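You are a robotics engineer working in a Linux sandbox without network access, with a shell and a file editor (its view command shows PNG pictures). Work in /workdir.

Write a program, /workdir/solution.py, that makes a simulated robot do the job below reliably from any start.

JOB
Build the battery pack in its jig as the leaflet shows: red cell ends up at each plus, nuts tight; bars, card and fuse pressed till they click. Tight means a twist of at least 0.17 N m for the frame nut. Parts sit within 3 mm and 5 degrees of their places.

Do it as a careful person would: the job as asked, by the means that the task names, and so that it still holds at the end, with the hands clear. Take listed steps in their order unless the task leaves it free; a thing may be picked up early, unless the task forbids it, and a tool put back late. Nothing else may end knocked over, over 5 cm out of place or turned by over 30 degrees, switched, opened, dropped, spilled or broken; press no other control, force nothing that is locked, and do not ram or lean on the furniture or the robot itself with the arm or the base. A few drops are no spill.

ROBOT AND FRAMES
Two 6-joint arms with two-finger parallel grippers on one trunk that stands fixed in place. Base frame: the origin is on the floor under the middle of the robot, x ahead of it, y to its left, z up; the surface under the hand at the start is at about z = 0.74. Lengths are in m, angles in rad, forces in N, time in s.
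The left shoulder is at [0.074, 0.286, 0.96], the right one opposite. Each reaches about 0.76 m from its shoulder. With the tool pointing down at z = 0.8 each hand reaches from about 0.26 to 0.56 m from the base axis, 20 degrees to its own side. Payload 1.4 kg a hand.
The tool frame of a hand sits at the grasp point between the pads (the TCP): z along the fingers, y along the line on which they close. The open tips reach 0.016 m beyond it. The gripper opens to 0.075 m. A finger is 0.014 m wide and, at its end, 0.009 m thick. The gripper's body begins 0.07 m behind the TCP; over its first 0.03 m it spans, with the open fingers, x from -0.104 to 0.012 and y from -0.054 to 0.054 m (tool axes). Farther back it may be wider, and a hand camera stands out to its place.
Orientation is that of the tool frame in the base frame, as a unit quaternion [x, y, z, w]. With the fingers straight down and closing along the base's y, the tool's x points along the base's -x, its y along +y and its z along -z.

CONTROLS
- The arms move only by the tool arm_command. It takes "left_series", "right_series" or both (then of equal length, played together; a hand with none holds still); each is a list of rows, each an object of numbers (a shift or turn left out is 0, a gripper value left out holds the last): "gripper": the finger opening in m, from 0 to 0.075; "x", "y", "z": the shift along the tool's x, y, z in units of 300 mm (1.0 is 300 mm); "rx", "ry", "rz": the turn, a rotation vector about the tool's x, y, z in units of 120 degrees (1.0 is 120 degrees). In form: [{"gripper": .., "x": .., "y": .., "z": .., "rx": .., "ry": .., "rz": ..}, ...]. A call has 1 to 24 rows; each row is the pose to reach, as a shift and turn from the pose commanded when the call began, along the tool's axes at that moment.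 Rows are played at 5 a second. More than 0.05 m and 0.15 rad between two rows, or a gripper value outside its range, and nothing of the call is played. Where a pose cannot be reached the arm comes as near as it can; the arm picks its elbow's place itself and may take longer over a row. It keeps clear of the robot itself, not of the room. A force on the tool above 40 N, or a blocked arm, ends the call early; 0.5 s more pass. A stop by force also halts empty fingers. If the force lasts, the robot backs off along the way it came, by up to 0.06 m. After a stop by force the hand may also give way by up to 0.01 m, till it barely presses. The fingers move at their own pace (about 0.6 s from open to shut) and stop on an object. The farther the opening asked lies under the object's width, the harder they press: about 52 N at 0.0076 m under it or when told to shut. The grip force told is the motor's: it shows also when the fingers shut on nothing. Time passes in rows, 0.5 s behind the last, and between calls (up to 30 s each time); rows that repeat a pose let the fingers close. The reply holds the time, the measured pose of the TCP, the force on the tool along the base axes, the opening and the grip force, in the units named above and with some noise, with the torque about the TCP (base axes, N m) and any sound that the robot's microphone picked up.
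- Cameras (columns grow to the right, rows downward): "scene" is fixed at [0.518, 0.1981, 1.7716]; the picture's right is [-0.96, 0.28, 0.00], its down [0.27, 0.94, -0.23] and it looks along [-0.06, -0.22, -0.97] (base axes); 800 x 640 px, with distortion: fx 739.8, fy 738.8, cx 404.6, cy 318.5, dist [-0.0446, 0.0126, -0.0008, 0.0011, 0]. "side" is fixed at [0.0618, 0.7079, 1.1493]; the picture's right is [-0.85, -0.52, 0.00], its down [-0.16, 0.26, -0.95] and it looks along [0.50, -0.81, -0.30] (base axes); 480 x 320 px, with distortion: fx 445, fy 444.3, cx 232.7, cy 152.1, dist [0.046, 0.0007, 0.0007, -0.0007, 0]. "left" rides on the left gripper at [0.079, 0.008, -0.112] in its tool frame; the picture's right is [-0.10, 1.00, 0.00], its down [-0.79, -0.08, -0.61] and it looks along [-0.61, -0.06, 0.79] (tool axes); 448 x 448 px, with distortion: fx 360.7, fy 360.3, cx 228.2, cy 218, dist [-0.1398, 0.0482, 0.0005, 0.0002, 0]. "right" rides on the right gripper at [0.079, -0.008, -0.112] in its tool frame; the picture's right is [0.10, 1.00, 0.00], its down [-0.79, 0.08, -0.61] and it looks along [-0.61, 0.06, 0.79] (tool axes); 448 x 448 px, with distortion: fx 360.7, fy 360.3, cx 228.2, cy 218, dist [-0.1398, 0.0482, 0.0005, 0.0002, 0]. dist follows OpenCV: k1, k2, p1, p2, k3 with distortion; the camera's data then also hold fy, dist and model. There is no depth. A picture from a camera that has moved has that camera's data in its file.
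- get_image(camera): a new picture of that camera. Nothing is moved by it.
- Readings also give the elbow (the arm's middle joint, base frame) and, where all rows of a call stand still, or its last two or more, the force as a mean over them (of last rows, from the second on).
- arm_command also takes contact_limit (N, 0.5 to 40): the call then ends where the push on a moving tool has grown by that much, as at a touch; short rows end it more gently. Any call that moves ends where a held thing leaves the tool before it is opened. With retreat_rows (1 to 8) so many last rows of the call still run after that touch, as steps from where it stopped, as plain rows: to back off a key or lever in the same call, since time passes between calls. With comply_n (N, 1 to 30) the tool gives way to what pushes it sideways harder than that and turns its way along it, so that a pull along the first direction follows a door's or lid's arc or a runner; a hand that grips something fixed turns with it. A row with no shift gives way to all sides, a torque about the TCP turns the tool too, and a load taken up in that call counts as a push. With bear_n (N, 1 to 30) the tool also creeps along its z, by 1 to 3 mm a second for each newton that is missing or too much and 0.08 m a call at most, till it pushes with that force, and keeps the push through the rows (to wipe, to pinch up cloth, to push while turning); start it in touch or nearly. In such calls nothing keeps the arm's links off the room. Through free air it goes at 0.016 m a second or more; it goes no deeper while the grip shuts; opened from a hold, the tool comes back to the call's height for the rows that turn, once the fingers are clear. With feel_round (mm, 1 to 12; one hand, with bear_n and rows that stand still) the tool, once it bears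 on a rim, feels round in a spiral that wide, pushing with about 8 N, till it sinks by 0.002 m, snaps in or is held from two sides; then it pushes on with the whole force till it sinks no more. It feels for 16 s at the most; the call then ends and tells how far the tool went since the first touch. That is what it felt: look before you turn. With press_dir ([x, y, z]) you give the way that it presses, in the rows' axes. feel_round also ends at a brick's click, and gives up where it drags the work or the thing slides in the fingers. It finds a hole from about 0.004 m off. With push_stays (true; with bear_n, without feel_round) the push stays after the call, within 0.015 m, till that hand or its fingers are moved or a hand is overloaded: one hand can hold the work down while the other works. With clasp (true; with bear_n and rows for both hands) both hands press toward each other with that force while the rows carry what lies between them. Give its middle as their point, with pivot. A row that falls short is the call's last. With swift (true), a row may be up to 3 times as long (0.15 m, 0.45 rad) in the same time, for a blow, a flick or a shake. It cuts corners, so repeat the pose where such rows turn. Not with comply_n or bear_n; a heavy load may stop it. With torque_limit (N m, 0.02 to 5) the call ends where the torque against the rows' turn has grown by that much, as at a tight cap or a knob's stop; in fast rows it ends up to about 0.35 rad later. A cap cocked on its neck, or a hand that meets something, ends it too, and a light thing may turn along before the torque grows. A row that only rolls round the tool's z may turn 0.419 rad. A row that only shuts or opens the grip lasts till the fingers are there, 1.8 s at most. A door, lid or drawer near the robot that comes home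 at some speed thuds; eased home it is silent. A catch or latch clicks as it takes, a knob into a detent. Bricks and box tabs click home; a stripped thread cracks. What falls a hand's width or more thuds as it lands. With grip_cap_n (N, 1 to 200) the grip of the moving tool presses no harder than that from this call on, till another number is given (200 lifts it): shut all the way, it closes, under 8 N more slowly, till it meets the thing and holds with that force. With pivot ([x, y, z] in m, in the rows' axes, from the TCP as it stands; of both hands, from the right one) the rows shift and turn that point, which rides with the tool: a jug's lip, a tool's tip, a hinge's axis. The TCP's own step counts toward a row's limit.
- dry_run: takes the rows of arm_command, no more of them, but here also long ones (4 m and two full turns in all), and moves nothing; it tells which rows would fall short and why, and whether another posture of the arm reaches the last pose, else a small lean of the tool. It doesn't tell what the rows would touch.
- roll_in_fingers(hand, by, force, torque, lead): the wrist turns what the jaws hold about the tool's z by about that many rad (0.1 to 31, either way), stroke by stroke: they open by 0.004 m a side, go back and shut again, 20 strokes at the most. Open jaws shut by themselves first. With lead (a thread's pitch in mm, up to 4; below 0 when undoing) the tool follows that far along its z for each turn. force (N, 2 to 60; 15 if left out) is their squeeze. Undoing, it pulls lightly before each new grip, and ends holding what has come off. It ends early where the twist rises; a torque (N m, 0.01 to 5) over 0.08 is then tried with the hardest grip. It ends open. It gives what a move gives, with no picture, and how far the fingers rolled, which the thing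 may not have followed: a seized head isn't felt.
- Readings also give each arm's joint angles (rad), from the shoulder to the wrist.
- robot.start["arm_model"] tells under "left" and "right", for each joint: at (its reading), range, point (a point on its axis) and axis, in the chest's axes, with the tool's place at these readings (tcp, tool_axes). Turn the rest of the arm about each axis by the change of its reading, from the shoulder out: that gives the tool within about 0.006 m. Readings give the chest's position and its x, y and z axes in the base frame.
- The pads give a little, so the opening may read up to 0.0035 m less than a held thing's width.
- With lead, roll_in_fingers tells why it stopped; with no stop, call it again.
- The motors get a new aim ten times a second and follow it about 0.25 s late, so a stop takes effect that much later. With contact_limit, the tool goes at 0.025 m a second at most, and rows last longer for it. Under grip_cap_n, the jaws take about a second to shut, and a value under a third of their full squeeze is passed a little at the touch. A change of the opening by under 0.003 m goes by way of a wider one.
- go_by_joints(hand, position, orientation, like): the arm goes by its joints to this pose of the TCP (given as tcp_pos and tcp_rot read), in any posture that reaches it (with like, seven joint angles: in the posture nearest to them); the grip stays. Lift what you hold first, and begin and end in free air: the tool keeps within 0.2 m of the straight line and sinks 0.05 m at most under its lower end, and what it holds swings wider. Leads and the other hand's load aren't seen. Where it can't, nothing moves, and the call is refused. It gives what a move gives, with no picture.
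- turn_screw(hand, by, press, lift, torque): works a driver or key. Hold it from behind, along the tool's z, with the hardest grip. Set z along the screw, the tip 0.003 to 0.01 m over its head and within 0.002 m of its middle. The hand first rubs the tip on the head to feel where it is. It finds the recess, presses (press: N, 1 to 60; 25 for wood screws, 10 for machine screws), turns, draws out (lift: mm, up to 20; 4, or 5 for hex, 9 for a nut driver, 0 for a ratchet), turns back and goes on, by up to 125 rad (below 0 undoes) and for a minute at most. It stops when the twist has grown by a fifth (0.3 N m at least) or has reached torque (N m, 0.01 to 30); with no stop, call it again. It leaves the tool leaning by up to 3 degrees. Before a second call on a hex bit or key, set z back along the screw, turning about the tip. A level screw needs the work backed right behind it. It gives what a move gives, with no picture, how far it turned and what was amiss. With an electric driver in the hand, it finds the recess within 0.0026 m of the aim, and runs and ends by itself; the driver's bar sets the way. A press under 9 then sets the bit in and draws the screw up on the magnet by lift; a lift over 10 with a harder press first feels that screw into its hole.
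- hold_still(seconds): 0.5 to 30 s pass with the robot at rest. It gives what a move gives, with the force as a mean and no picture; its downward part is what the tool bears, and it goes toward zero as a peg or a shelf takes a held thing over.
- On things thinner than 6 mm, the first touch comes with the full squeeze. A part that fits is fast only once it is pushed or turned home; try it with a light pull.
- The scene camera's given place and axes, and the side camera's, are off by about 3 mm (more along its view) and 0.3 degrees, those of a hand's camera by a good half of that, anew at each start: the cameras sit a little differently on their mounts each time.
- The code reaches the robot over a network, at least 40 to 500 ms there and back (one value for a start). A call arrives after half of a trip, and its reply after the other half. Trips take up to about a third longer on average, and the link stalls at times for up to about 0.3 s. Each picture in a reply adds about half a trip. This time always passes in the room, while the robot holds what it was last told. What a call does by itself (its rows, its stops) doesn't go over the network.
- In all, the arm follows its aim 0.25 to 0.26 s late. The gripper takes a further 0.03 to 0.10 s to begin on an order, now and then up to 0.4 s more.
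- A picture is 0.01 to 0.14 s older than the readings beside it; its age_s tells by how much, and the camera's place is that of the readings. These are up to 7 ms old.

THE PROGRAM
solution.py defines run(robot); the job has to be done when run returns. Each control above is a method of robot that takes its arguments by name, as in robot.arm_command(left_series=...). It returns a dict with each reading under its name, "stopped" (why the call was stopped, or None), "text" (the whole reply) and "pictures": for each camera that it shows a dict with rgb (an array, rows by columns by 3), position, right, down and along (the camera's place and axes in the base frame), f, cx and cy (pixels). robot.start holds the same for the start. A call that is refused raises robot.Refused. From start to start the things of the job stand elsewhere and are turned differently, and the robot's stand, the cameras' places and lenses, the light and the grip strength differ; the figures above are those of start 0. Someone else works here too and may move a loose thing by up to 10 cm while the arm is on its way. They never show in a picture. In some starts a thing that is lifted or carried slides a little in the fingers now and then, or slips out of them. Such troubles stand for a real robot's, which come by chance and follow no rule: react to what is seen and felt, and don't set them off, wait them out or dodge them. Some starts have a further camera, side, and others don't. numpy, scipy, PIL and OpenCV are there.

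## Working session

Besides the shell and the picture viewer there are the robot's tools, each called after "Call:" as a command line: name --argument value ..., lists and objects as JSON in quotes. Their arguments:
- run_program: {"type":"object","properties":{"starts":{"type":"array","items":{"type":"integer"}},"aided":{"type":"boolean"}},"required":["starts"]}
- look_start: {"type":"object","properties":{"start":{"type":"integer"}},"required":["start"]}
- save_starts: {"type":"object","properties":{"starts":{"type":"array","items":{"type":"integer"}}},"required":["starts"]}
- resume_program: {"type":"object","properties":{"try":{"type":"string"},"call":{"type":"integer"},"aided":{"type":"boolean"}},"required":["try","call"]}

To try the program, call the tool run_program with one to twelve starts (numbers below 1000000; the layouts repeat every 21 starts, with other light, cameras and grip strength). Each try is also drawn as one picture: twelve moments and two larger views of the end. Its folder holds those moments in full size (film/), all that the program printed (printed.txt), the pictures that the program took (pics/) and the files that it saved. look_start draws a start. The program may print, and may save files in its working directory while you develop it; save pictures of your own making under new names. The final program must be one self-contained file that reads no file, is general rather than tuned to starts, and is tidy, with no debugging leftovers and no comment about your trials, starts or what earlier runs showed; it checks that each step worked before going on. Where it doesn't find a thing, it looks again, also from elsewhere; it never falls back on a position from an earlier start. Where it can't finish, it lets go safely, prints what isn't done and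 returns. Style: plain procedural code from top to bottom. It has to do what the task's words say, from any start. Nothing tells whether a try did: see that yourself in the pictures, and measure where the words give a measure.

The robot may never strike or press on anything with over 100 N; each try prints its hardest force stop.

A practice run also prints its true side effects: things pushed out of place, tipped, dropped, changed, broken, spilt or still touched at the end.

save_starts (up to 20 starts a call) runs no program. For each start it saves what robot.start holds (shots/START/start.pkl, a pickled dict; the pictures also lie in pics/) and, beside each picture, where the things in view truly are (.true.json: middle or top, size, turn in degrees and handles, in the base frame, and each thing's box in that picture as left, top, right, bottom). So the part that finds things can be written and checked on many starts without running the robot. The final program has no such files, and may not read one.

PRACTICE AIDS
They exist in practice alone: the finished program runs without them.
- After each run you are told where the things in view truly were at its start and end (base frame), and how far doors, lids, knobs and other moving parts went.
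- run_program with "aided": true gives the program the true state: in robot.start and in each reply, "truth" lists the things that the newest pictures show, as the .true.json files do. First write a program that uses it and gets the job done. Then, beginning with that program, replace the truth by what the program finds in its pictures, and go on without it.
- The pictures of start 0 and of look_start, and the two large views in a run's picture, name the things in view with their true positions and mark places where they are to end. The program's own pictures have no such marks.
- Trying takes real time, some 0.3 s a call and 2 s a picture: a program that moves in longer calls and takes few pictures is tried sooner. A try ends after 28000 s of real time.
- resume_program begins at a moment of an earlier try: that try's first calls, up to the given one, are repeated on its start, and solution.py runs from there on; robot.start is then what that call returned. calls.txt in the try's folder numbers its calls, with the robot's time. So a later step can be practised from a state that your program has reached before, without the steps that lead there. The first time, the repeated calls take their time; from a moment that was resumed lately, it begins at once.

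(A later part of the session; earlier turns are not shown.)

```bash
cd /workdir; cat src/a_geom.py src/col.py src/b_parts.py
```

```text
"""Builds the battery pack in its jig, step by step as the leaflet shows.

Every part has a small edge-and-colour model. One Kalman filter holds the poses of the parts
together with the errors of the arms and cameras, and each picture updates it. A planner picks
the hand and the grasp for each part, by way of the table where one grasp will not do.
Lengths are in mm and angles in rad, unless a name says otherwise.
"""
from functools import cache
from types import SimpleNamespace as Record

import cv2
import numpy as np
from scipy.spatial.transform import Rotation

cv2.setNumThreads(1)
DEG = np.pi / 180
world = Record()


class Trouble(Exception):
    """A step did not work out."""


# ---------------------------------------------------------------- poses

def pose(at=(0, 0, 0), turn=(0, 0, 0)):
    matrix = np.eye(4)
    matrix[:3, :3] = cv2.Rodrigues(np.array(turn, float))[0]
    matrix[:3, 3] = at
    return matrix


def pose_of_axes(axes, at):
    u, _, vt = np.linalg.svd(np.transpose(axes))
    matrix = pose(at)
    matrix[:3, :3] = u @ vt
    return matrix


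def moved(matrix, step):
    return matrix @ pose(step[:3], step[3:])


def offset(a, b):
    """The shift and turn that lead from pose a to pose b, in a's axes."""
    step = np.linalg.inv(a) @ b
    return np.r_[step[:3, 3], Rotation.from_matrix(step[:3, :3]).as_rotvec()]


def apply(matrix, points):
    return np.asarray(points) @ matrix[:3, :3].T + matrix[:3, 3]


def adjoint(matrix):
    """Turns a small motion given in this frame into one given in the outer frame."""
    turn = matrix[:3, :3]
    return np.block([[turn, np.cross(matrix[:3, 3], turn.T).T], [np.zeros((3, 3)), turn]])


def raised(matrix, height):
    return pose((0, 0, height)) @ matrix


def pointing_down(at, yaw=0.0, pitch=0.0):
    return pose(at, (0, 0, yaw)) @ pose(turn=(0, np.pi - pitch, 0))


def length(vectors):
    return np.linalg.norm(vectors, axis=-1)


def lattice(*axes):
    return np.stack(np.meshgrid(*axes, indexing="ij"), -1).reshape(-1, len(axes))


def evenly(low, high, step):
    count = max(1, round((high - low) / step))
    return low + (np.arange(count) + 0.5) * (high - low) / count


# For each colour: the line of tints that it takes on in shade, sheen and reflections, the
# width of that line, and how well it fits a spot that the light has washed out.
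COLOURS = {"wood": ([(0.12, 0.2), (0.4, 0.52)], 0.08, 0.3),
           "grey": ([(0, -0.03), (0, -0.15)], 0.07, 0.3),
           "green": ([(-1.05, -0.03), (-0.37, 0.07), (-0.05, 0.3)], 0.11, 0),
           "red": ([(0.37, 0.17), (1.35, 0.62)], 0.13, 0),
           "yellow": ([(0.08, 0.4), (0.35, 0.95)], 0.11, 0.5),
           "blue": ([(-0.15, -0.4), (-0.36, -1)], 0.14, 0),
           "orange": ([(0.14, 0.18), (0.75, 0.85)], 0.1, 0.6),
           "brass": ([(0.12, 0.45), (0.32, 0.68)], 0.1, 0.5),
           "silver": ([(-0.06, 0.02), (0.02, -0.1), (0.08, 0.08)], 0.07, 1)}
TABLE_RGB = np.float32([108, 125, 118])

# ---------------------------------------------------------------- the parts
# A part is made of boxes and upright rods; x is its depth, y its length, z = 0 its underside.
# Very thin ones are prints and hole rims.

def box(x, y, z, colour=None):
    low, high = np.array([np.sort(s) if np.ndim(s) else (-s, s) for s in (x, y, z)], float).T
    return Record(low=low, high=high, colour=colour, round=False)


def rod(x, y, radius, z, colour=None):
    solid = box((x - radius, x + radius), (y - radius, y + radius), z, colour)
    solid.round = True
    return solid


def skin(level):
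    return level - 0.1, level + 0.1


def screws(x, y, level):
    return [rod(a * x, b * y, 2.6, skin(level + 0.6)) for a in BOTH for b in BOTH]


def bar(pegs, colour):
    half = 11.2 * pegs - 2.55
    return [box(7.9, half, (5.85, 16.4), colour), box(7.9, half, (3.85, 5.85)),
            *[rod(0, y, 3.3, (0, 3.85)) for y in evenly(-11.2 * pegs, 11.2 * pegs, 22.4)]]


def cell(band, *top):
    return [rod(0, 0, 9, (0, 64.8), "green"), rod(0, 0, 9.05, band, "red"), *top]


BOTH = (-1, 1)
ROW = 13
POCKETS = [78.4 - 22.4 * i for i in range(8)]
POSTS = (108, -108)
RACK_HOLES = [(a * 27.8, y) for a in BOTH for y in (-75, -25, 25, 75)]
STRIPES = (((47, 88), "red"), (43, "yellow"), ((-88, -47), "blue"))
SOLIDS = {
    "jig": [box(44.7, 144.6, (0, 11), "wood"), *screws(39.5, 139.3, 11)]
    + [box(37.8, (b * 123.7, b * 131.5), (11, 18), "wood") for b in BOTH]
    + [box((a * 29.4, a * 37.8), (b * 85.5, b * 123.7), (11, 18), "wood") for a in BOTH for b in BOTH],
    "cell rack": [box(50, 100.1, (0, 21.7), "wood"), *screws(44, 94, 21.7)]
    + [rod(x, y, 10.3, skin(21.7)) for x, y in RACK_HOLES],
    "card rack": [box(50, 40, (0, 16.9), "wood"), *screws(44, 34, 16.9), box((-26.9, -23.1), 31.8, skin(16.9))]
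    + [box((27.5, 31.1), (b * 3.3, b * 12.8), skin(16.9)) for b in BOTH],
    "holder": [box(28.1, 122, (0, 17.7), "grey"), box((-21, -17.3), (-65.6, -4.3), skin(17.7))]
    + [box((-20.8, -17.6), (y - 4, y + 4), skin(17.7)) for y in (42.1, 58.1)]
    + [rod(ROW, y, 9.5, skin(17.7)) for y in POCKETS]
    + [rod(ROW, y, 6.45, (17.7, 61), "grey") for y in POSTS]
    + [rod(ROW, y, 2.9, (61, 88)) for y in POSTS],
    "frame": [box(15.15, 121.9, (0, 12.3), "grey")]
    + [rod(0, y, 4.8, skin(12.3)) for y in POCKETS] + [rod(0, y, 3.8, skin(12.3)) for y in POSTS]
    + [box((a * 10.85, a * 15.25), y, skin(12.3), colour) for a in BOTH for y, colour in STRIPES]
    + [box(skin(a * 15.15), y, (0, 12.3), colour) for a in BOTH for y, colour in STRIPES],
    "plus cell": cell((58.1, 63.1), rod(0, 0, 8, skin(64.8), "red"), rod(0, 0, 3.5, skin(64.9))),
    "minus cell": cell((1.7, 6.7), rod(0, 0, 7.55, skin(64.8), "silver")),
    "nut": [rod(0, 0, 11.75, (5.9, 15.7), "brass"), rod(0, 0, 6.8, (0, 5.9)), rod(0, 0, 3.8, skin(15.7))],
    "blue bar": bar(2, "blue"),
    "yellow bar": bar(4, "yellow"),
    "red bar": bar(2, "red"),
    "card": [box(0.8, 30.15, (0, 38.3), "green"), box((0.8, 3.35), 27.8, (16.5, 37.4)),
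             box(skin(-0.8), 26.4, (0, 9.1))]
    + [box((-3, -0.8), (y - 3.95, y + 3.95), (19.3, 29)) for y in (-20.2, -8.1, 8.1, 20.2)],
    "fuse": [box(3.85, 14.5, (11, 30.6), "orange")]
    + [box(0.45, (b * 4.7, b * 11.5), (0, 11), "silver") for b in BOTH],
}


def is_round(kind):
    return kind.endswith(("cell", "nut"))


def is_print(solid):
    return min(solid.high - solid.low) < 0.5


def outline_of(solid):
    """The corners of a solid's cross-section."""
    middle, half = (solid.high + solid.low)[:2] / 2, (solid.high - solid.low)[:2] / 2
    if not solid.round:
        return middle + half * np.array([(-1, -1), (1, -1), (1, 1), (-1, 1)])
    angles = np.arange(24) * np.pi / 12
    return middle + 1.005 * half * np.c_[np.cos(angles), np.sin(angles)]


def is_inside(solid, points, margin):
    away = np.abs(points - (solid.high + solid.low) / 2) / ((solid.high - solid.low) / 2 + margin)
    return (away.max(1) < 1) & ((length(away[:, :2]) < 1) | (not solid.round))


def edges_of(solid, step):
    """Rows of point, direction times length, the two face normals, and 1 if it is only a contour."""
    rows, up = [], np.array([0, 0, 1.0])
    size = solid.high - solid.low
    ring = np.c_[outline_of(solid), np.zeros(24 if solid.round else 4)]
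    sides = np.roll(ring, -1, 0) - ring
    normals = np.cross(sides, up) / length(sides)[:, None]

    def line(start, along, face, other, contour=0):
        parts = evenly(0, 1, step / length(along))
        rows.extend(np.r_[start + part * along, along / len(parts), face, other, contour] for part in parts)

    for i, (corner, side) in enumerate(zip(ring, sides)):
        if length(side) > 1 or solid.round:
            line(corner + solid.high[2] * up, side, up, normals[i])
            if size[2] > 1:
                line(corner + solid.low[2] * up, side, -up, normals[i])
        if size[2] > 1:
            line(corner + solid.low[2] * up, size[2] * up, normals[i - 1], normals[i], solid.round)
    return np.array(rows)


def faces_of(solid, step):
    """Rows of point and normal, spread over the surface."""
    rows = []
    for axis in (2,) if solid.round else (0, 1, 2):
        for sign, level in ((-1, solid.low[axis]), (1, solid.high[axis])):
            spans = [[level] if k == axis else evenly(solid.low[k], solid.high[k], step) for k in range(3)]
            rows += [np.r_[point, sign * np.eye(3)[axis]] for point in lattice(*spans)]
    if solid.round and not is_print(solid):
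        ring = outline_of(solid)[::2]
        normals = (ring - ring.mean(0)) / length(ring - ring.mean(0))[:, None]
        rows += [np.r_[point, z, normal, 0] for point, normal in zip(0.99 * ring + 0.01 * ring.mean(0), normals)
                 for z in evenly(solid.low[2], solid.high[2], step)]
    rows = np.array(rows)
    return rows[is_inside(solid, rows[:, :3], 0.01)]


@cache
def shape_of(kind):
    solids = SOLIDS[kind]
    corners = [np.array([(*xy, z) for xy in outline_of(s) for z in (s.low[2], s.high[2])]) for s in solids]
    low, high = np.vstack(corners).min(0), np.vstack(corners).max(0)
    step = 2 if length(high - low) < 100 else 3.5
    edges, probes, colours = [], [], []
    for solid in solids:
        lines, faces = edges_of(solid, step), faces_of(solid, step)
        for other in solids:
            if other is not solid:
                margin = 1.5 * (is_print(other) and not is_print(solid))
                faces = faces[~is_inside(other, faces[:, :3] + 0.05 * faces[:, 3:], margin)]
                covered = is_inside(other, lines[:, :3] + 0.3 * (lines[:, 6:9] - lines[:, 9:12]), 0) & (lines[:, 12] == 0)
                lines[covered, 6:9] = lines[covered, 9:12]
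        edges.append(lines)
        if solid.colour:
            probes.append(faces)
            colours += [list(COLOURS).index(solid.colour)] * len(faces)
    return Record(edges=np.vstack(edges), probes=np.vstack(probes), colours=np.array(colours),
                  solids=[s for s in solids if not is_print(s)],
                  corners=[c for c, s in zip(corners, solids) if not is_print(s)],
                  middle=(low + high) / 2, radius=length(high - low) / 2)
```

```bash
cd /workdir; cat src/c_filter.py src/d_vision.py
```

```text
# ---------------------------------------------------------------- the arms

# A finger as it looks: cross-sections in the tool frame, with the far edge x, the thickness and z, and its outline.
FINGER = [(-4.6, 2.5, 15.3), (-17.8, 5.2, 0.7), (-29, 7.4, -12.3), (-55, 18.7, -39.5), (-94, 25, -55), (-94, 28, -63)]
FINGER_OUTLINE = np.array([(-41.1, 1.7, -25.2), (-17.8, 0.1, 0.7), (-4.6, 0.1, 15.2), (5.3, 0.2, 15.4),
                           (6.5, 2.4, 14.8), (6.1, 3.7, 9.5), (6.3, 7.4, -12.3), (6.5, 18.7, -39.5)])
# A finger as it touches things: a stack of blocks, each from which x to which, how thick, and from which z to which.
TIP = 16
FINGER_BLOCKS = [((-7, 7), 9, (5, TIP)), ((-30.5, 7), 9, (-11, 5)), ((-49, 12), 17.5, (-32.5, -11)),
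                 ((-78, 12), 22, (-46.5, -32.5)), ((-104, 12), 28, (-70, -46.5))]
# The hand's body, motor, boom and camera, each as eight corners.
BODY = [lattice((-102, 10), (-54, 54), (-100, -68)), lattice((-76, -10), (-33, 33), (-205, -100)),
        lattice((-10, 79), (-14, 14), (-129, -115)), apply(pose((79, 0, -112), (0, -0.66, 0)), lattice((-12, 12), (-21, 21), (-23, 0)))]


def hand_blocks(gap):
    """The pieces of a hand as it looks, each as eight corners in the tool frame."""
    blocks = []
    for side in BOTH:
        cuts = [lattice((x, 6.4), side * (gap / 2 + np.array([0, thick])), [z]) for x, thick, z in FINGER]
        blocks += [np.vstack(pair) for pair in zip(cuts, cuts[1:])]
    return blocks + [lattice((-98, 8), (-54, 54), (-100, -63))] + BODY[1:]


def chain(arm, joints):
    """The tool's pose at these joint angles, and the motion that each joint gives it."""
    link, motions = np.eye(4), []
    for axis, point, angle in zip(arm.axes, arm.points, joints - arm.at):
        along = link[:3, :3] @ axis
        motions.append(np.r_[np.cross(apply(link, point), along), along])
        link = link @ pose(point, axis * angle) @ pose(-point)
    return link @ arm.tool, np.transpose(motions)


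def bends(arm, tools):
    """The angles between the links that bring the tool to each of these poses."""
    shoulder, upper, fore, neck = arm.links
    x, y, height = np.moveaxis(tools[..., :3, :3] @ arm.wrist + tools[..., :3, 3] - arm.foot, -1, 0)
    swing = np.arctan2(y, x)
    cos, sin = np.cos(swing)[..., None], np.sin(swing)[..., None]
    outward = cos * tools[..., 0, :3] + sin * tools[..., 1, :3]
    sideways = cos * tools[..., 1, :3] - sin * tools[..., 0, :3]
    lean = np.arctan2(outward[..., 2], -tools[..., 2, 2])
    hinge = np.cos(lean)[..., None] * outward + np.sin(lean)[..., None] * tools[..., 2, :3]
    out, up = np.hypot(x, y) - shoulder - neck * np.sin(lean), height + neck * np.cos(lean)
    elbow = np.arccos(np.clip((out ** 2 + up ** 2 - upper ** 2 - fore ** 2) / (2 * upper * fore), -1, 1))
    lift = np.arctan2(out, up) - np.arctan2(fore * np.sin(elbow), upper + fore * np.cos(elbow))
    return np.stack([swing, lift, elbow, np.pi - lean - lift - elbow, np.arcsin(np.clip(sideways[..., 2], -1, 1)),
                     np.arctan2(hinge[..., 1], -hinge[..., 0])], -1)


def joints_for(arm, tools):
    return arm.at + arm.signs * (bends(arm, tools) - arm.bends)


def read_pose(reply, name):
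    return pose(1000 * np.array(reply[name + "_tcp_pos"]), Rotation.from_quat(reply[name + "_tcp_rot"]).as_rotvec())


def camera_pose(picture):
    return pose_of_axes([picture["right"], picture["down"], picture["along"]], 1000 * np.array(picture["position"]))


def add_arm(name, side, start):
    model = start["arm_model"][name]
    used = [i for i, axis in enumerate(model["axis"]) if any(axis)]
    chest = pose_of_axes(start["chest axes"], 1000 * np.array(start["chest position"]))
    axes = np.array(model["axis"])[used] @ chest[:3, :3].T
    points = apply(chest, 1000 * np.array(model["point"])[used])
    tool = chest @ pose_of_axes(model["tool_axes"], 1000 * np.array(model["tcp"]))
    wrist = points[5] + axes[5] * ((points[4] - points[5]) @ axes[5])
    arm = Record(name=name, kind="arm", side=side, axes=axes / length(axes)[:, None], points=points, tool=tool,
                 at=np.array(model["at"])[used], limits=np.array(model["range"])[used].T,
                 foot=np.r_[points[0, :2], points[1, 2]], wrist=apply(np.linalg.inv(tool), wrist),
                 links=(length((points[1] - points[0])[:2]), *length(np.diff([*points[1:4], wrist], axis=0))),
                 read=read_pose(start, name), gap=1000 * start[name + "_finger_gap"], slot=new_slot(18), held=None)
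    arm.bends = bends(arm, tool)
    arm.signs = np.sign([(bends(arm, chain(arm, arm.at + 0.01 * e)[0]) - arm.bends) @ e for e in np.eye(6)])
    usual = pointing_down((400, side * 100, 820))
    arm.usual = joints_for(arm, usual)
    world.spread[arm.slot, arm.slot] = np.diag(np.repeat([0.045, 0.012, PLAY], 6) ** 2)
    arm.base = add_node(None, pose(arm.foot), [25] * 3 + [0.02] * 3)
    arm.mount = np.linalg.inv(arm.read) @ camera_pose(start["pictures"][name])
    arm.camera = add_node(arm, arm.mount, [2] * 3 + [0.004] * 3, balance=None)
    slope = (np.linalg.inv(adjoint(usual)) @ locate_hand(arm, usual)[1])[:3]
    correct(slope, np.zeros(3), 8.0 ** 2 * np.eye(3), 1e3 * np.eye(3))
    return arm


# ---------------------------------------------------------------- the filter
# A node is a pose on a parent: the table, a hand or another part. An arm has an offset, a gain
# and some play at each joint, which tell where its hand truly is when it is read somewhere.

STATES = 192
PLAY = 0.003


def new_slot(size):
    world.used += size
    return slice(world.used - size, world.used)


def add_node(parent, local, doubt, kind="node", **fields):
    node = Record(slot=new_slot(6), kind=kind, **fields)
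    world.nodes.append(node)
    settle(node, parent, local, doubt)
    return node


def settle(node, parent, local, doubt, about=None):
    """Puts a node on a parent anew, forgetting what was known of it."""
    node.parent, node.local = parent, local
    world.spread[node.slot] = world.spread[:, node.slot] = 0
    loosen(node, doubt, about)


def loosen(node, doubt, about=None):
    """Adds doubt along and round the parent's axes, about a point that is given in them."""
    if about is None:
        about = apply(node.local, node.shape.middle if hasattr(node, "shape") else np.zeros(3))
    root = adjoint(np.linalg.inv(node.local) @ pose(about)) * doubt
    root[5] *= not is_round(node.kind)
    world.spread[node.slot, node.slot] += root @ root.T


def locate_hand(arm, read):
    joints = joints_for(arm, read)
    zero, gain, play = world.state[arm.slot].reshape(3, 6)
    tool, motions = chain(arm, joints + zero + gain * (joints - arm.usual) + play)
    base, slope = locate(arm.base)
    base = base @ pose(-arm.foot)
    slope[:, arm.slot] = adjoint(base) @ np.hstack([motions, motions * (joints - arm.usual), motions])
    return base @ tool, slope


def locate(node):
    """A node's pose in the base frame, and how it moves with the filter's states."""
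    if node is None:
        return np.eye(4), np.zeros((6, STATES))
    if node.kind == "arm":
        return locate_hand(node, node.read)
    place, slope = locate(node.parent)
    place = place @ node.local
    slope[:, node.slot] += adjoint(place)
    return place, slope


def where(node):
    return locate(node)[0]


def joints_to_reach(arm, targets):
    """The joint angles that the arm reads when its hand is truly at each of these poses."""
    zero, gain, play = world.state[arm.slot].reshape(3, 6)
    joints = joints_for(arm, pose(arm.foot) @ np.linalg.inv(arm.base.local) @ targets)
    return (joints - zero - play + gain * arm.usual) / (1 + gain)


def reading_for(arm, target):
    return chain(arm, joints_to_reach(arm, target))[0]


def unsettle(arm, keep=0.3, size=1.7 * PLAY):
    """Forgets how the play in the joints lies, all but a share; a change of the load calls for this."""
    play = slice(arm.slot.stop - 6, arm.slot.stop)
    world.state[play] *= keep
    world.spread[play] *= keep
    world.spread[:, play] *= keep
    world.spread[play, play] += (1 - keep ** 2) * size ** 2 * np.eye(6)


def note_pose(arm, read):
    """Takes a new reading. The play in the joints is the less known the farther they have moved."""
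    keep = np.exp(-np.abs(joints_for(arm, read) - joints_for(arm, arm.read)).max() / 0.25)
    unsettle(arm, keep, PLAY)
    arm.read = read


def correct(slope, found, floor, weight):
    """Takes in a best fit that was found with the prior slope . spread . slope' + floor and this information."""
    link = world.spread @ slope.T
    prior = slope @ link + floor
    world.state += link @ np.linalg.solve(prior, found)
    world.spread -= link @ np.linalg.solve(np.eye(len(found)) + weight @ prior, weight) @ link.T
    world.spread = (world.spread + world.spread.T) / 2
    for node in world.nodes:
        node.local = moved(node.local, world.state[node.slot])
        world.state[node.slot] = 0


# ---------------------------------------------------------------- pictures

def project(shot, points):
    """Pixels of points that are given in the camera's axes."""
    depth = np.maximum(points[..., 2], 5)
    x, y = points[..., 0] / depth, points[..., 1] / depth
    k1, k2, p1, p2, k3 = shot.dist
    r2 = np.minimum(x * x + y * y, 1.5)
    scale = 1 + r2 * (k1 + r2 * (k2 + r2 * k3))
    bent = [x * scale + 2 * p1 * x * y + p2 * (r2 + 2 * x * x), y * scale + p1 * (r2 + 2 * y * y) + 2 * p2 * x * y]
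    return np.stack(bent, -1) * shot.focus + shot.centre


def pixels_of(shot, points):
    return project(shot, apply(np.linalg.inv(where(shot.camera)), points))


def sample(image, pixels, outside=0):
    """The image at a grid of pixels (rows by columns by 2)."""
    return cv2.remap(image, np.float32(pixels), None, cv2.INTER_LINEAR, borderValue=(outside,) * 4)


def blur(image, width):
    return cv2.GaussianBlur(image, (0, 0), width)


def fill(mask, pixels, value=1):
    cv2.fillConvexPoly(mask, cv2.convexHull(np.int32(np.round(np.clip(pixels, -9999, 9999)))), value)


def tint_of(rgb):
    """Red against green, and yellow against blue, whatever the brightness."""
    red, green, blue = np.moveaxis(rgb, -1, 0)
    return np.stack([red - green, (red + green) / 2 - blue], -1) / (rgb.mean(-1, keepdims=True) + 12)


def gradients(rgb):
    smooth = blur(rgb, 0.6)
    return [cv2.Sobel(smooth, cv2.CV_32F, dx, 1 - dx, ksize=1) / 2 for dx in (1, 0)]


def edge_field(rgb):
    """Each pixel's edge as a vector at twice its angle, near 1 long where it is clear."""
    gx, gy = gradients(rgb)
    xx, yy, xy = (gx * gx).sum(2), (gy * gy).sum(2), (gx * gy).sum(2)
    faint = (0.05 * blur(rgb.mean(2), 2) + 3) ** 2
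    return np.dstack([xx - yy, 2 * xy]) / (xx + yy + faint)[..., None]


def robot_mask(shot):
    """Where the robot hides the view."""
    mask = np.zeros(shot.rgb.shape[:2], np.uint8)
    for arm in world.arms:
        if shot.camera is arm.camera:
            for block in hand_blocks(arm.gap)[:-3]:
                fill(mask, project(shot, apply(np.linalg.inv(arm.camera.local), block)))
        elif shot.camera is world.scene:
            hand, joints = where(arm), bends(arm, arm.read)
            for block in hand_blocks(arm.gap):
                fill(mask, pixels_of(shot, apply(hand, block + 8 * np.sign(block - block.mean(0)))))
            leans = np.cumsum(np.r_[0, joints[1:4]]) + (np.pi / 2, 0, 0, 0)
            links = np.c_[np.outer(np.sin(leans), (np.cos(joints[0]), np.sin(joints[0]))), np.cos(leans)]
            knots = arm.foot + np.cumsum(links * np.array(arm.links)[:, None], 0)
            for ends in zip(knots, knots[1:]):
                fill(mask, pixels_of(shot, np.vstack([end + 50 * lattice(BOTH, BOTH, BOTH) for end in ends])))
    return cv2.dilate(mask, np.ones((7, 7), np.uint8))


def white_balance(shot):
    """The gains that give the table, which is the greenest of the wide surfaces, its usual colour."""
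    pixels = pixels_of(shot, lattice(np.arange(330, 630, 5), np.arange(-300, 300, 5), [table_level()]))[None]
    colours = sample(blur(shot.rgb, 1), pixels)[sample(shot.mask, pixels, 1) == 0]
    redness = tint_of(colours)[:, 0]
    gains = TABLE_RGB / np.median(colours[redness <= np.percentile(redness, 30)], 0)
    return np.float32(gains / gains.mean())


def develop(picture, camera):
    """Works out from a picture all that the fits need."""
    rgb = np.float32(picture["rgb"])
    shot = Record(camera=camera, rgb=rgb, dist=picture.get("dist", np.zeros(5)), gradients=gradients(rgb),
                  focus=np.array([picture["f"], picture.get("fy", picture["f"])]),
                  centre=np.array([picture["cx"], picture["cy"]]), field=edge_field(rgb), likeness={})
    shot.mask = robot_mask(shot)
    if camera.balance is None:
        camera.balance = white_balance(shot)
    shot.tint = tint_of(blur(rgb, 0.7) * camera.balance)
    shot.glare = blur(np.float32(np.sort(rgb, 2)[..., 1] > 235), 0.7)
    return shot


def colour_map(shot, index):
    """From 0 to 1: how like a colour each pixel is."""
    if index not in shot.likeness:
        line, width, washed = list(COLOURS.values())[index]
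        likeness = washed * shot.glare
        for start, end in np.float32([line[:-1], line[1:]]).transpose(1, 0, 2):
            share = np.clip((shot.tint - start) @ (end - start) / length(end - start) ** 2, 0, 1)[..., None]
            likeness = np.maximum(likeness, np.exp(-0.5 * (length(shot.tint - start - share * (end - start)) / width) ** 2))
        shot.likeness[index] = likeness
    return shot.likeness[index]


# ---------------------------------------------------------------- fitting parts to a picture

def is_hidden(eye, points, blockers):
    """Which points lie behind a solid of one of these (shape, pose) pairs."""
    hidden = np.zeros(len(points), bool)
    rays = (points - eye) / length(points - eye)[:, None]
    for shape, place in blockers:
        middle = apply(place, shape.middle) - eye
        near = np.flatnonzero(middle @ middle - (rays @ middle) ** 2 < shape.radius ** 2)
        if not len(near):
            continue
        start = apply(np.linalg.inv(place), eye)
        ray = (points[near] - eye) @ place[:3, :3] + 1e-9
        for solid in shape.solids:
            a, b = (solid.low + 0.3 - start) / ray, (solid.high - 0.3 - start) / ray
            enter, leave = np.minimum(a, b).max(1), np.maximum(a, b).min(1)
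            if solid.round:
                away, radius = start[:2] - (solid.low + solid.high)[:2] / 2, (solid.high - solid.low)[0] / 2 - 0.3
                square, dot = (ray[:, :2] ** 2).sum(1), ray[:, :2] @ away
                half = np.sqrt(np.maximum(dot ** 2 - square * (away @ away - radius ** 2), 0))
                enter, leave = np.maximum(enter, (-dot - half) / square), np.minimum(leave, (half - dot) / square)
            hidden[near] |= np.maximum(enter, 0) < np.minimum(leave, 1)
    return hidden


def facing_edges(shape, place, eye):
    """The edge samples of a shape that face the eye, as rows of point and direction."""
    toward = apply(np.linalg.inv(place), eye) - shape.edges[:, :3]
    a, b = ((toward * shape.edges[:, k:k + 3]).sum(1) > 0 for k in (6, 9))
    rows = shape.edges[np.where(shape.edges[:, 12] > 0, a != b, a | b)]
    return np.c_[apply(place, rows[:, :3]), rows[:, 3:6] @ place[:3, :3].T]


def in_sight(shot, camera, subjects, blockers):
    """The edge samples and colour probes of these (shape, pose) pairs that a camera at this pose sees."""
    edges, probes, colours, eye = [], [], [], camera[:3, 3]
    for shape, place in subjects:
        edges.append(facing_edges(shape, place, eye))
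        toward = apply(np.linalg.inv(place), eye) - shape.probes[:, :3]
        facing = np.flatnonzero((toward * shape.probes[:, 3:]).sum(1) > 0.4 * length(toward))
        facing = facing[np.random.default_rng(0).permutation(len(facing))[:150]]
        probes.append(apply(place, shape.probes[facing, :3]))
        colours.append(shape.colours[facing])
    edges, probes, colours = np.vstack(edges), np.vstack(probes), np.concatenate(colours)
    points = np.vstack([edges[:, :3], probes])
    local = apply(np.linalg.inv(camera), points)
    pixels = project(shot, local)
    seen = (length(local[:, :2]) < 1.1 * local[:, 2]) & (sample(shot.mask, pixels[None], 1)[0] == 0)
    seen &= ((pixels > 4) & (pixels < np.array(shot.mask.shape[::-1]) - 5)).all(1)
    seen[seen] = ~is_hidden(eye, points[seen], blockers)
    on_edge, on_face = seen[:len(edges)], seen[len(edges):]
    return Record(edges=edges[on_edge], probes=probes[on_face], colours=colours[on_face], share=on_edge.mean())


def flow(shot, view, points):
    """The pixels of points, and how they move with a small motion of the frame they are given in."""
    pixels = project(shot, apply(view, points))
    shifts = np.stack([project(shot, apply(view, points + 0.01 * e)) - pixels for e in np.eye(3)], -1) / 0.01
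    return pixels, np.concatenate([shifts, np.cross(points[:, None], shifts)], -1)


def edge_flow(shot, view, edges):
    """As flow, with each sample's normal and length in the picture."""
    pixels, slopes = flow(shot, view, edges[:, :3])
    along = np.einsum("nij,nj->ni", slopes[..., :3], edges[:, 3:])
    size = length(along) + 1e-9
    return pixels, slopes, along[:, ::-1] * (1, -1) / size[:, None], size


def rough_search(shot, view, sight, prior):
    """The motion within the prior that best lays the model over the picture's edges and colours."""
    pixels, slopes, normals, size = edge_flow(shot, view, sight.edges[::len(sight.edges) // 250 + 1])
    doubled = np.float32(np.c_[normals[:, 0] ** 2 - normals[:, 1] ** 2, 2 * normals.prod(1)] * size[:, None] / size.sum())
    every = len(sight.probes) // 80 + 1
    spots, spot_slopes = flow(shot, view, sight.probes[::every])
    colours = sight.colours[::every]
    root = np.linalg.cholesky(prior)
    _, widths, modes = np.linalg.svd((slopes @ root).reshape(-1, 6) / np.sqrt(len(pixels)), full_matrices=False)
    modes, best, reach = root @ modes.T / widths, np.zeros(6), 3 * widths
    while reach[0] > 1.6:
        step = 1.5
        while np.prod(2 * (reach // step) + 1) > 5000:
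            step *= 1.15
        tries = best + lattice(*[np.arange(-n, n + 1) * step for n in reach // step])
        motions = np.float32(tries @ modes.T)
        moved_pixels = (motions @ np.float32(slopes).reshape(-1, 6).T).reshape(len(tries), -1, 2) + np.float32(pixels)
        score = sample(blur(shot.field, 0.5 * step), moved_pixels).reshape(len(tries), -1) @ doubled.ravel()
        score *= max(1, step / 2.5)
        for colour in set(colours):
            moved_spots = spots[colours == colour] + np.einsum("nij,tj->tni", spot_slopes[colours == colour], motions)
            score += 0.5 * sample(colour_map(shot, colour), moved_spots).sum(1) / len(spots)
        best = tries[np.argmax(score - 0.006 * ((tries / widths) ** 2).sum(1))]
        reach = np.minimum(reach, step if step > 1.5 else 0)
    return modes @ best


def nearest_edges(shot, pixels, normals, reach):
    """How far along its normal each sample finds an edge in the picture, and how clear that is (0 to 1)."""
    steps = np.arange(-reach - 0.5, reach + 0.6, 0.5)
    line = pixels[:, None] + normals[:, None] * steps[:, None]
    aside = (normals[:, ::-1] * (1, -1))[:, None]
    gx, gy = (sum(sample(image, line + k * aside) for k in (-1, 0, 1)) / 3 for image in shot.gradients)
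    nx, ny = normals.T[:, :, None, None]
    across, along = length(gx * nx + gy * ny), length(gx * ny - gy * nx)
    faint = 0.02 * sample(shot.rgb, line).mean((1, 2))[:, None] + 2
    inner = across[:, 1:-1]
    peak = (inner >= across[:, :-2]) & (inner > across[:, 2:]) & (inner > faint) & (inner > 1.5 * along[:, 1:-1])
    merit = peak * np.sqrt(np.minimum(inner, 30)) * np.exp(-(steps[1:-1] / reach) ** 2)
    best = merit.argmax(1) + 1
    a, b, c = (across[np.arange(len(pixels)), best + k] for k in (-1, 0, 1))
    clarity = (merit.max(1) > 0) * np.minimum(0.4 * b / faint[:, 0], 1)
    return steps[best] + 0.25 * (a - c) / np.minimum(a - 2 * b + c, -1e-6), clarity


def fine_search(shot, view, edges, prior, motion):
    """Draws the model's edges onto the picture's: the motion, its information and the share that fits."""
    stiffness = np.linalg.inv(prior)
    for reach in (3, 2.5, 2):
        pixels, slopes, normals, size = edge_flow(shot, moved(view, motion), edges)
        misses, found = nearest_edges(shot, pixels, normals, reach)
        rows, worth, step = np.einsum("ni,nij->nj", normals, slopes), np.minimum(size, 6) / 3, np.zeros(6)
        for _ in range(4):
            weights = worth * found / (1 + ((misses - rows @ step) * 2.5 / reach) ** 2) ** 2
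            weight = rows.T @ (rows * weights[:, None])
            step = np.linalg.solve(weight + stiffness, rows.T @ (weights * misses) - stiffness @ motion)
        motion = motion + step
    return motion, weight, np.average(found * (np.abs(misses - rows @ step) < 1), weights=worth)


def colour_match(shot, view, sight):
    """From 0 to 1: how well the colours agree, away from the blurred edges. The worst colour counts most."""
    spots, outline = project(shot, apply(view, sight.probes)), project(shot, apply(view, sight.edges[:, :3]))
    clear = np.minimum(length(spots[:, None] - outline).min(1) / 2.5, 1) ** 2 + 1e-6
    matches, weights = [0.5], [0.5]
    for colour in set(sight.colours):
        own = sight.colours == colour
        likeness = sample(colour_map(shot, colour), spots[None, own])[0]
        matches.append(np.average(np.r_[likeness, 0.5], weights=np.r_[clear[own], 0.5]))
        weights.append(min(clear[own].sum(), 12))
    return 1 / np.average(1 / (np.array(matches) + 0.2), weights=weights) - 0.2


def fit(shot, subjects, blockers, prior):
    """Fits (shape, pose) pairs to a picture as one body. The motion is given in the first one's frame."""
    into = np.linalg.inv(subjects[0][1])
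    subjects, blockers = ([(shape, into @ place) for shape, place in pairs] for pairs in (subjects, blockers))
    camera = into @ where(shot.camera)
    view = np.linalg.inv(camera)
    sight = in_sight(shot, camera, subjects, subjects + blockers)
    if len(sight.edges) < 15:
        return None
    motion = rough_search(shot, view, sight, prior)
    sight = in_sight(shot, np.linalg.inv(moved(view, motion)), subjects, subjects + blockers)
    if len(sight.edges) < 15:
        return None
    motion, weight, support = fine_search(shot, view, sight.edges, prior, motion)
    colour = colour_match(shot, moved(view, motion), sight)
    return Record(motion=motion, weight=weight, support=support, colour=colour, share=sight.share,
                  quality=support + 0.6 * colour)


def relative_slope(node, camera):
    """How a node moves against the camera, in its own axes, with the filter's states."""
    place, slope = locate(node)
    return np.linalg.inv(adjoint(place)) @ (slope - locate(camera)[1])


def known(*left_out):
    return [thing for thing in world.things if thing.found and not any(thing is other for other in left_out)]


def placed(things):
    return [(thing.shape, where(thing)) for thing in things]
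```

```bash
cd /workdir; cat src/e_find.py
```

```text
# ---------------------------------------------------------------- following the parts

def verdict(result):
    """True if a fit shows its part, False if the part is clearly not there, None if it cannot tell."""
    if result is None or result.share < 0.15:
        return None
    if result.support > 0.4 and result.colour > 0.25 and result.quality > 0.8:
        return True
    return False if result.share > 0.4 and (result.quality < 0.6 or result.support < 0.35) else None


def picture_floor(shot, thing):
    """What one picture cannot tell about a part, however many edges agree: its distance most of all,
    and its tilt where it is flat and seen face on."""
    ray = apply(np.linalg.inv(where(thing)), where(shot.camera)[:3, 3]) - thing.shape.middle
    pixel, along = length(ray) / shot.focus[0], ray / length(ray)
    root = np.zeros((6, 10))
    root[:, :6] = np.diag(pixel * np.repeat([0.2, 0.3 / thing.shape.radius], 3))
    root[:3, 6] = ray * 0.3 * pixel / thing.shape.radius
    root[3:, 7:] = (np.eye(3) - np.outer(along, along)) * 1.5 * pixel / np.ptp(np.vstack(thing.shape.corners) @ along)
    root = adjoint(pose(thing.shape.middle)) @ root
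    return root @ root.T


def fit_part(shot, thing):
    slope, floor = relative_slope(thing, shot.camera), picture_floor(shot, thing)
    result = fit(shot, placed([thing]), placed(known(thing)), slope @ world.spread @ slope.T + floor)
    if result is not None:
        result.slope, result.floor = slope, floor
    return result


def track(shot, thing):
    """Fits one part and, if it is seen, takes the fit in."""
    result = thing.result = fit_part(shot, thing)
    if verdict(result):
        correct(result.slope, result.motion, result.floor, result.weight)
    return verdict(result)


def calibrate_camera(shot, arm):
    """Finds where a hand's camera sits from the outline of the fingers."""
    edges = np.array([np.r_[start + part * (end - start), (end - start) * 1.5 / length(end - start)]
                      for side in BOTH for line in [(FINGER_OUTLINE + (0, arm.gap / 2, 0)) * (1, side, 1)]
                      for start, end in zip(line, line[1:]) for part in evenly(0, 1, 1.5 / length(end - start))])
    slope, floor = relative_slope(arm, arm.camera), np.diag([0.2, 0.2, 0.4, 0.002, 0.002, 0.002]) ** 2
    view, prior = np.linalg.inv(arm.camera.local), slope @ world.spread @ slope.T + floor
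    motion = rough_search(shot, view, Record(edges=edges, probes=np.zeros((0, 3)), colours=np.zeros(0)), prior)
    motion, weight, support = fine_search(shot, view, edges, prior, motion)
    if support > 0.5:
        correct(slope, motion, floor, weight)
        shot.mask = robot_mask(shot)


def align(shot):
    """Finds roughly where the camera is from all that stands on the table."""
    things = [thing for thing in known() if thing.parent.kind != "arm"]
    slope, floor = relative_slope(things[0], shot.camera), np.diag(np.repeat([1.5, 0.006], 3) ** 2)
    result = fit(shot, placed(things), [], slope @ world.spread @ slope.T + floor)
    world.last = result
    if result is not None and result.support > 0.35:
        correct(slope, result.motion, floor, result.weight)


# ---------------------------------------------------------------- the table from above

CELL = 2
MAP_X, MAP_Y = np.arange(100, 950, CELL), np.arange(-650, 650, CELL)


def map_index(points):
    """The row and column of the table's maps at these points."""
    return (points[..., :2] - np.float32((MAP_X[0], MAP_Y[0]))) / CELL


def table_level():
    return world.table.local[2, 3]


def plan_view(shot, height):
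    """For each cell of the maps, the pixel that shows it if it lies so high above the table."""
    points = lattice(MAP_X, MAP_Y, [table_level() + height]).reshape(len(MAP_X), len(MAP_Y), 3)
    local = apply(np.linalg.inv(where(shot.camera)), points)
    return np.where((length(local[..., :2]) < 1.1 * local[..., 2])[..., None], project(shot, local), -9)


def silhouettes(shot, things, margin):
    mask = np.zeros_like(shot.mask)
    view = np.linalg.inv(where(shot.camera))
    for shape, place in placed(things):
        for corners in shape.corners:
            local = apply(view @ place, corners)
            if (length(local[:, :2]) < 1.2 * local[:, 2]).any():
                fill(mask, project(shot, local))
    return cv2.dilate(mask, np.ones((2 * margin + 1,) * 2, np.uint8))


def survey_table(shot):
    """Maps the table top, and the heights of what stands on it and is not a part of the job."""
    pixels = plan_view(shot, 0)
    in_view = sample(shot.mask, pixels, 1) == 0
    bare = in_view & (length(blur(sample(shot.tint, pixels), 1) - tint_of(TABLE_RGB)) < 0.075)
    square = np.ones((3, 3), np.uint8)
    bare = cv2.morphologyEx(np.uint8(bare), cv2.MORPH_OPEN, square)
    if world.top is None:
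        _, labels, sizes, _ = cv2.connectedComponentsWithStats(bare)
        world.top = np.zeros_like(bare)
        for label in np.flatnonzero(sizes[1:, 4] > 0.1 * sizes[1:, 4].max()) + 1:
            world.top[labels == label] = 1
        fill(world.top, np.argwhere(world.top)[:, ::-1])
    behind = np.cumsum(cv2.erode(world.top, square, iterations=10), 0) > 0
    strange = behind & in_view & (bare == 0) & (sample(silhouettes(shot, known(), 3), pixels) == 0)
    _, labels, sizes, _ = cv2.connectedComponentsWithStats(cv2.morphologyEx(np.uint8(strange), cv2.MORPH_OPEN, square))
    large = (labels > 0) & (sizes[labels, 4] * CELL ** 2 > 15000)
    ramp = LEAFLET_SLOPE * CELL * np.cumsum(np.maximum.accumulate(large, 0), 0)
    heights = np.maximum(ramp, np.where((labels > 0) & ~large, STRANGER_HEIGHT, 0))
    world.strangers = np.float32(np.where(in_view, heights, np.maximum(ramp, world.strangers)))
    world.leaflets = cv2.morphologyEx(np.uint8(large), cv2.MORPH_OPEN, square, iterations=15) | (ramp > 80)


LEAFLET_SLOPE = 1.9
STRANGER_HEIGHT = 70


def height_map(things):
    """How high these parts reach above the table, cell by cell."""
    heights = np.zeros((len(MAP_X), len(MAP_Y)), np.float32)
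    blocks = [apply(place, corners) for shape, place in placed(things) for corners in shape.corners]
    for block in sorted(blocks, key=lambda corners: corners[:, 2].max()):
        fill(heights, map_index(block)[:, ::-1], float(block[:, 2].max() - table_level()))
    return heights


def map_cells(points):
    cells = np.int32(map_index(points) + 0.5)
    return np.clip(cells[..., 0], 0, len(MAP_X) - 1), np.clip(cells[..., 1], 0, len(MAP_Y) - 1)


# ---------------------------------------------------------------- finding a part anew

ON_END, ON_BACK, ON_FACE, ON_HEAD = (0, 0, 0), (0, 90, 0), (0, -90, 0), (180, 0, 0)
FIXED = ("jig", "cell rack", "card rack")
# The ways in which each kind may lie, the usual one first.
RESTS = {kind: [ON_END] for kind in SOLIDS} | {"fuse": [ON_BACK], "card": [ON_BACK, ON_FACE], "frame": [ON_END, ON_BACK, ON_FACE]}
RESTS |= {kind: [ON_END, ON_BACK] for kind in SOLIDS if kind.endswith(("cell", "nut", "bar"))}


def resting(shape, turn):
    """The pose of a part that is turned so (in degrees), with its middle over the origin and lying on z = 0."""
    place = pose(turn=np.array(turn) * DEG)
    low = min(apply(place, corners)[:, 2].min() for corners in shape.corners)
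    return pose((*-apply(place, shape.middle)[:2], -low)) @ place


def stencil(shape, rest):
    """A part from straight above: its level, its edges and colours at about that level, and a ring round it."""
    eye = np.array([0.0, 0.0, 1e5])
    edges = facing_edges(shape, rest, eye)
    edges = edges[~is_hidden(eye, edges[:, :3], [(shape, rest)]) & (length(edges[:, 3:5]) > 0.1)]
    level = np.median(edges[:, 2])
    probes = apply(rest, shape.probes[:, :3])
    upward = (shape.probes[:, 3:] @ rest[2, :3] > 0.4) & (np.abs(probes[:, 2] - level) < 9)
    upward &= ~is_hidden(eye, probes, [(shape, rest)])
    hull = cv2.convexHull(np.float32(apply(rest, np.vstack(shape.corners))[:, :2]))
    around = lattice(*[np.arange(low - 7, high + 7, 2.0) for low, high in zip(hull.min(0)[0], hull.max(0)[0])])
    ring = around[[2.5 < -cv2.pointPolygonTest(hull, tuple(point), True) < 7 for point in around]]
    return level, edges[np.abs(edges[:, 2] - level) < 4], probes[upward, :2], shape.colours[upward], ring


def stencil_score(image, points, weights):
    """The weighted sum of the image at these points round each cell."""
    cells = np.int32(np.round(points / CELL))
    half = np.abs(cells).max(0)
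    kernel = np.zeros(2 * half + 1, np.float32)
    np.add.at(kernel, tuple((cells + half).T), weights)
    return cv2.filter2D(image, -1, kernel, borderType=cv2.BORDER_CONSTANT)


def likely_places(shot, thing, rest, count):
    """The poses in which a part that rests so is most like what the picture shows."""
    level, edges, probes, colours, ring = stencil(thing.shape, rest)
    pixels = plan_view(shot, level)
    taken = silhouettes(shot, [other for other in known(thing) if other.kind not in FIXED or thing.kind in FIXED], 0)
    free = sample(shot.mask | taken, pixels, 1) == 0
    allowed = free & (cv2.dilate(world.top, np.ones((9, 9), np.uint8)) > 0) & (world.leaflets == 0)
    if not allowed.any():
        return []
    window = tuple(slice(max(0, k.min() - 20), k.max() + 20) for k in np.nonzero(allowed))
    pixels, free, allowed = pixels[window], free[window], allowed[window]
    field = [blur(layer * free, 0.8) for layer in cv2.split(edge_field(sample(shot.rgb, pixels)))]
    maps = {colour: sample(colour_map(shot, colour), pixels) * free for colour in set(colours)}
    main = np.bincount(colours).argmax()
    span = np.pi / 2 if thing.kind in FIXED else np.pi
    yaws = [0] if is_round(thing.kind) and abs(rest[2, 2]) > 0.9 else evenly(-span, span, max(6 / thing.shape.radius, 6 * DEG))
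    best, best_yaw = np.full(free.shape, -1, np.float32), np.zeros(free.shape)
    for yaw in yaws:
        turn = pose(turn=(0, 0, yaw))[:2, :2].T
        size, angle = length(edges[:, 3:5]), 2 * (np.arctan2(edges[:, 4], edges[:, 3]) + yaw)
        score = sum(stencil_score(layer, edges[:, :2] @ turn, wave * size / size.sum())
                    for layer, wave in zip(field, (np.cos(angle), -np.sin(angle))))
        for colour, image in maps.items():
            points = probes[colours == colour]
            weights = np.full(len(points), (0.25 + 0.25 * (colour == main) * len(maps)) / len(points) / len(maps))
            if colour == main:
                points, weights = np.vstack([points, ring]), np.r_[weights, np.full(len(ring), -0.3 / len(ring))]
            score += stencil_score(image, points @ turn, weights)
        best_yaw[score > best] = yaw
        best = np.maximum(best, score)
    best[~allowed] = -1
    places = []
    for _ in range(count):
        row, column = np.unravel_index(best.argmax(), best.shape)
        at = (MAP_X[window[0]][row], MAP_Y[window[1]][column], table_level())
        places.append((pose(at, (0, 0, best_yaw[row, column])) @ rest, level))
        cv2.circle(best, (int(column), int(row)), 6, -1, -1)
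    return places


def homes_of(thing):
    """The places in the racks where such a part may stand."""
    if thing.kind.endswith("cell"):
        return [("cell rack", pose((x, y, 4))) for x, y in RACK_HOLES]
    return {"card": [("card rack", pose((-25, 0, 4.3), (0, 0.05, 0)))],
            "fuse": [("card rack", pose((29.3, 0, 5.9)))]}.get(thing.kind, [])


def first(kind):
    return next(thing for thing in world.things if thing.kind == kind)


def guesses(shot, thing, turns):
    """Where a part may be, as (parent, pose on it, doubt, head start)."""
    for kind, local in homes_of(thing):
        rack = first(kind)
        if rack.found and all(length(offset(where(rack) @ local, where(other))[:3]) > 8 for other in known(thing, rack)):
            yield rack, local, [0.8, 0.8, 0.3, 0.02, 0.03, 0.02], 0.1
    ground, eye = height_map([other for other in known(thing) if other.kind in FIXED]), where(shot.camera)[:3, 3]
    for turn in turns:
        for place, level in likely_places(shot, thing, resting(thing.shape, turn), 6):
            height = float(ground[map_cells(apply(place, thing.shape.middle))])
            ray = eye - place[:3, 3] - (0, 0, level)
            yield (world.table, np.linalg.inv(where(world.table)) @ pose(ray * height / ray[2]) @ place,
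                   [2, 2, 0.05, 0.001, 0.001, 0.1], -0.1 * (height > 0))


def is_possible(shot, thing, place):
    """A part cannot reach into another one. From afar, it is not taken to be where a near look missed it."""
    points = apply(place, (thing.shape.probes[:, :3] + thing.shape.middle) / 2)
    if shot.camera is world.scene and any(length(points.mean(0) - spot) < 12 for spot in thing.not_at):
        return False
    return all(is_inside(solid, apply(np.linalg.inv(where(other)), points), 0).mean() < 0.15
               for other in known(thing, thing.parent) for solid in other.shape.solids)


def search(shot, thing, turns, least):
    """Looks for a part all over a picture, in each of these ways of resting. If in vain, it stays as it was."""
    before, spread, results = (thing.parent, thing.local), world.spread.copy(), []
    for parent, local, doubt, head_start in guesses(shot, thing, turns):
        settle(thing, parent, local, doubt)
        result = fit_part(shot, thing)
        if verdict(result) and result.share > 0.25 and is_possible(shot, thing, moved(where(thing), result.motion)):
            results.append((result.quality + head_start, parent, local, doubt, result))
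    world.last = sorted(results, key=lambda entry: -entry[0])
    quality, *best = max(results, key=lambda entry: entry[0], default=[0])
    if quality > least:
        settle(thing, *best[:3])
        thing.found = thing.seen = bool(track(shot, thing))
    else:
        (thing.parent, thing.local), world.spread = before, spread
```

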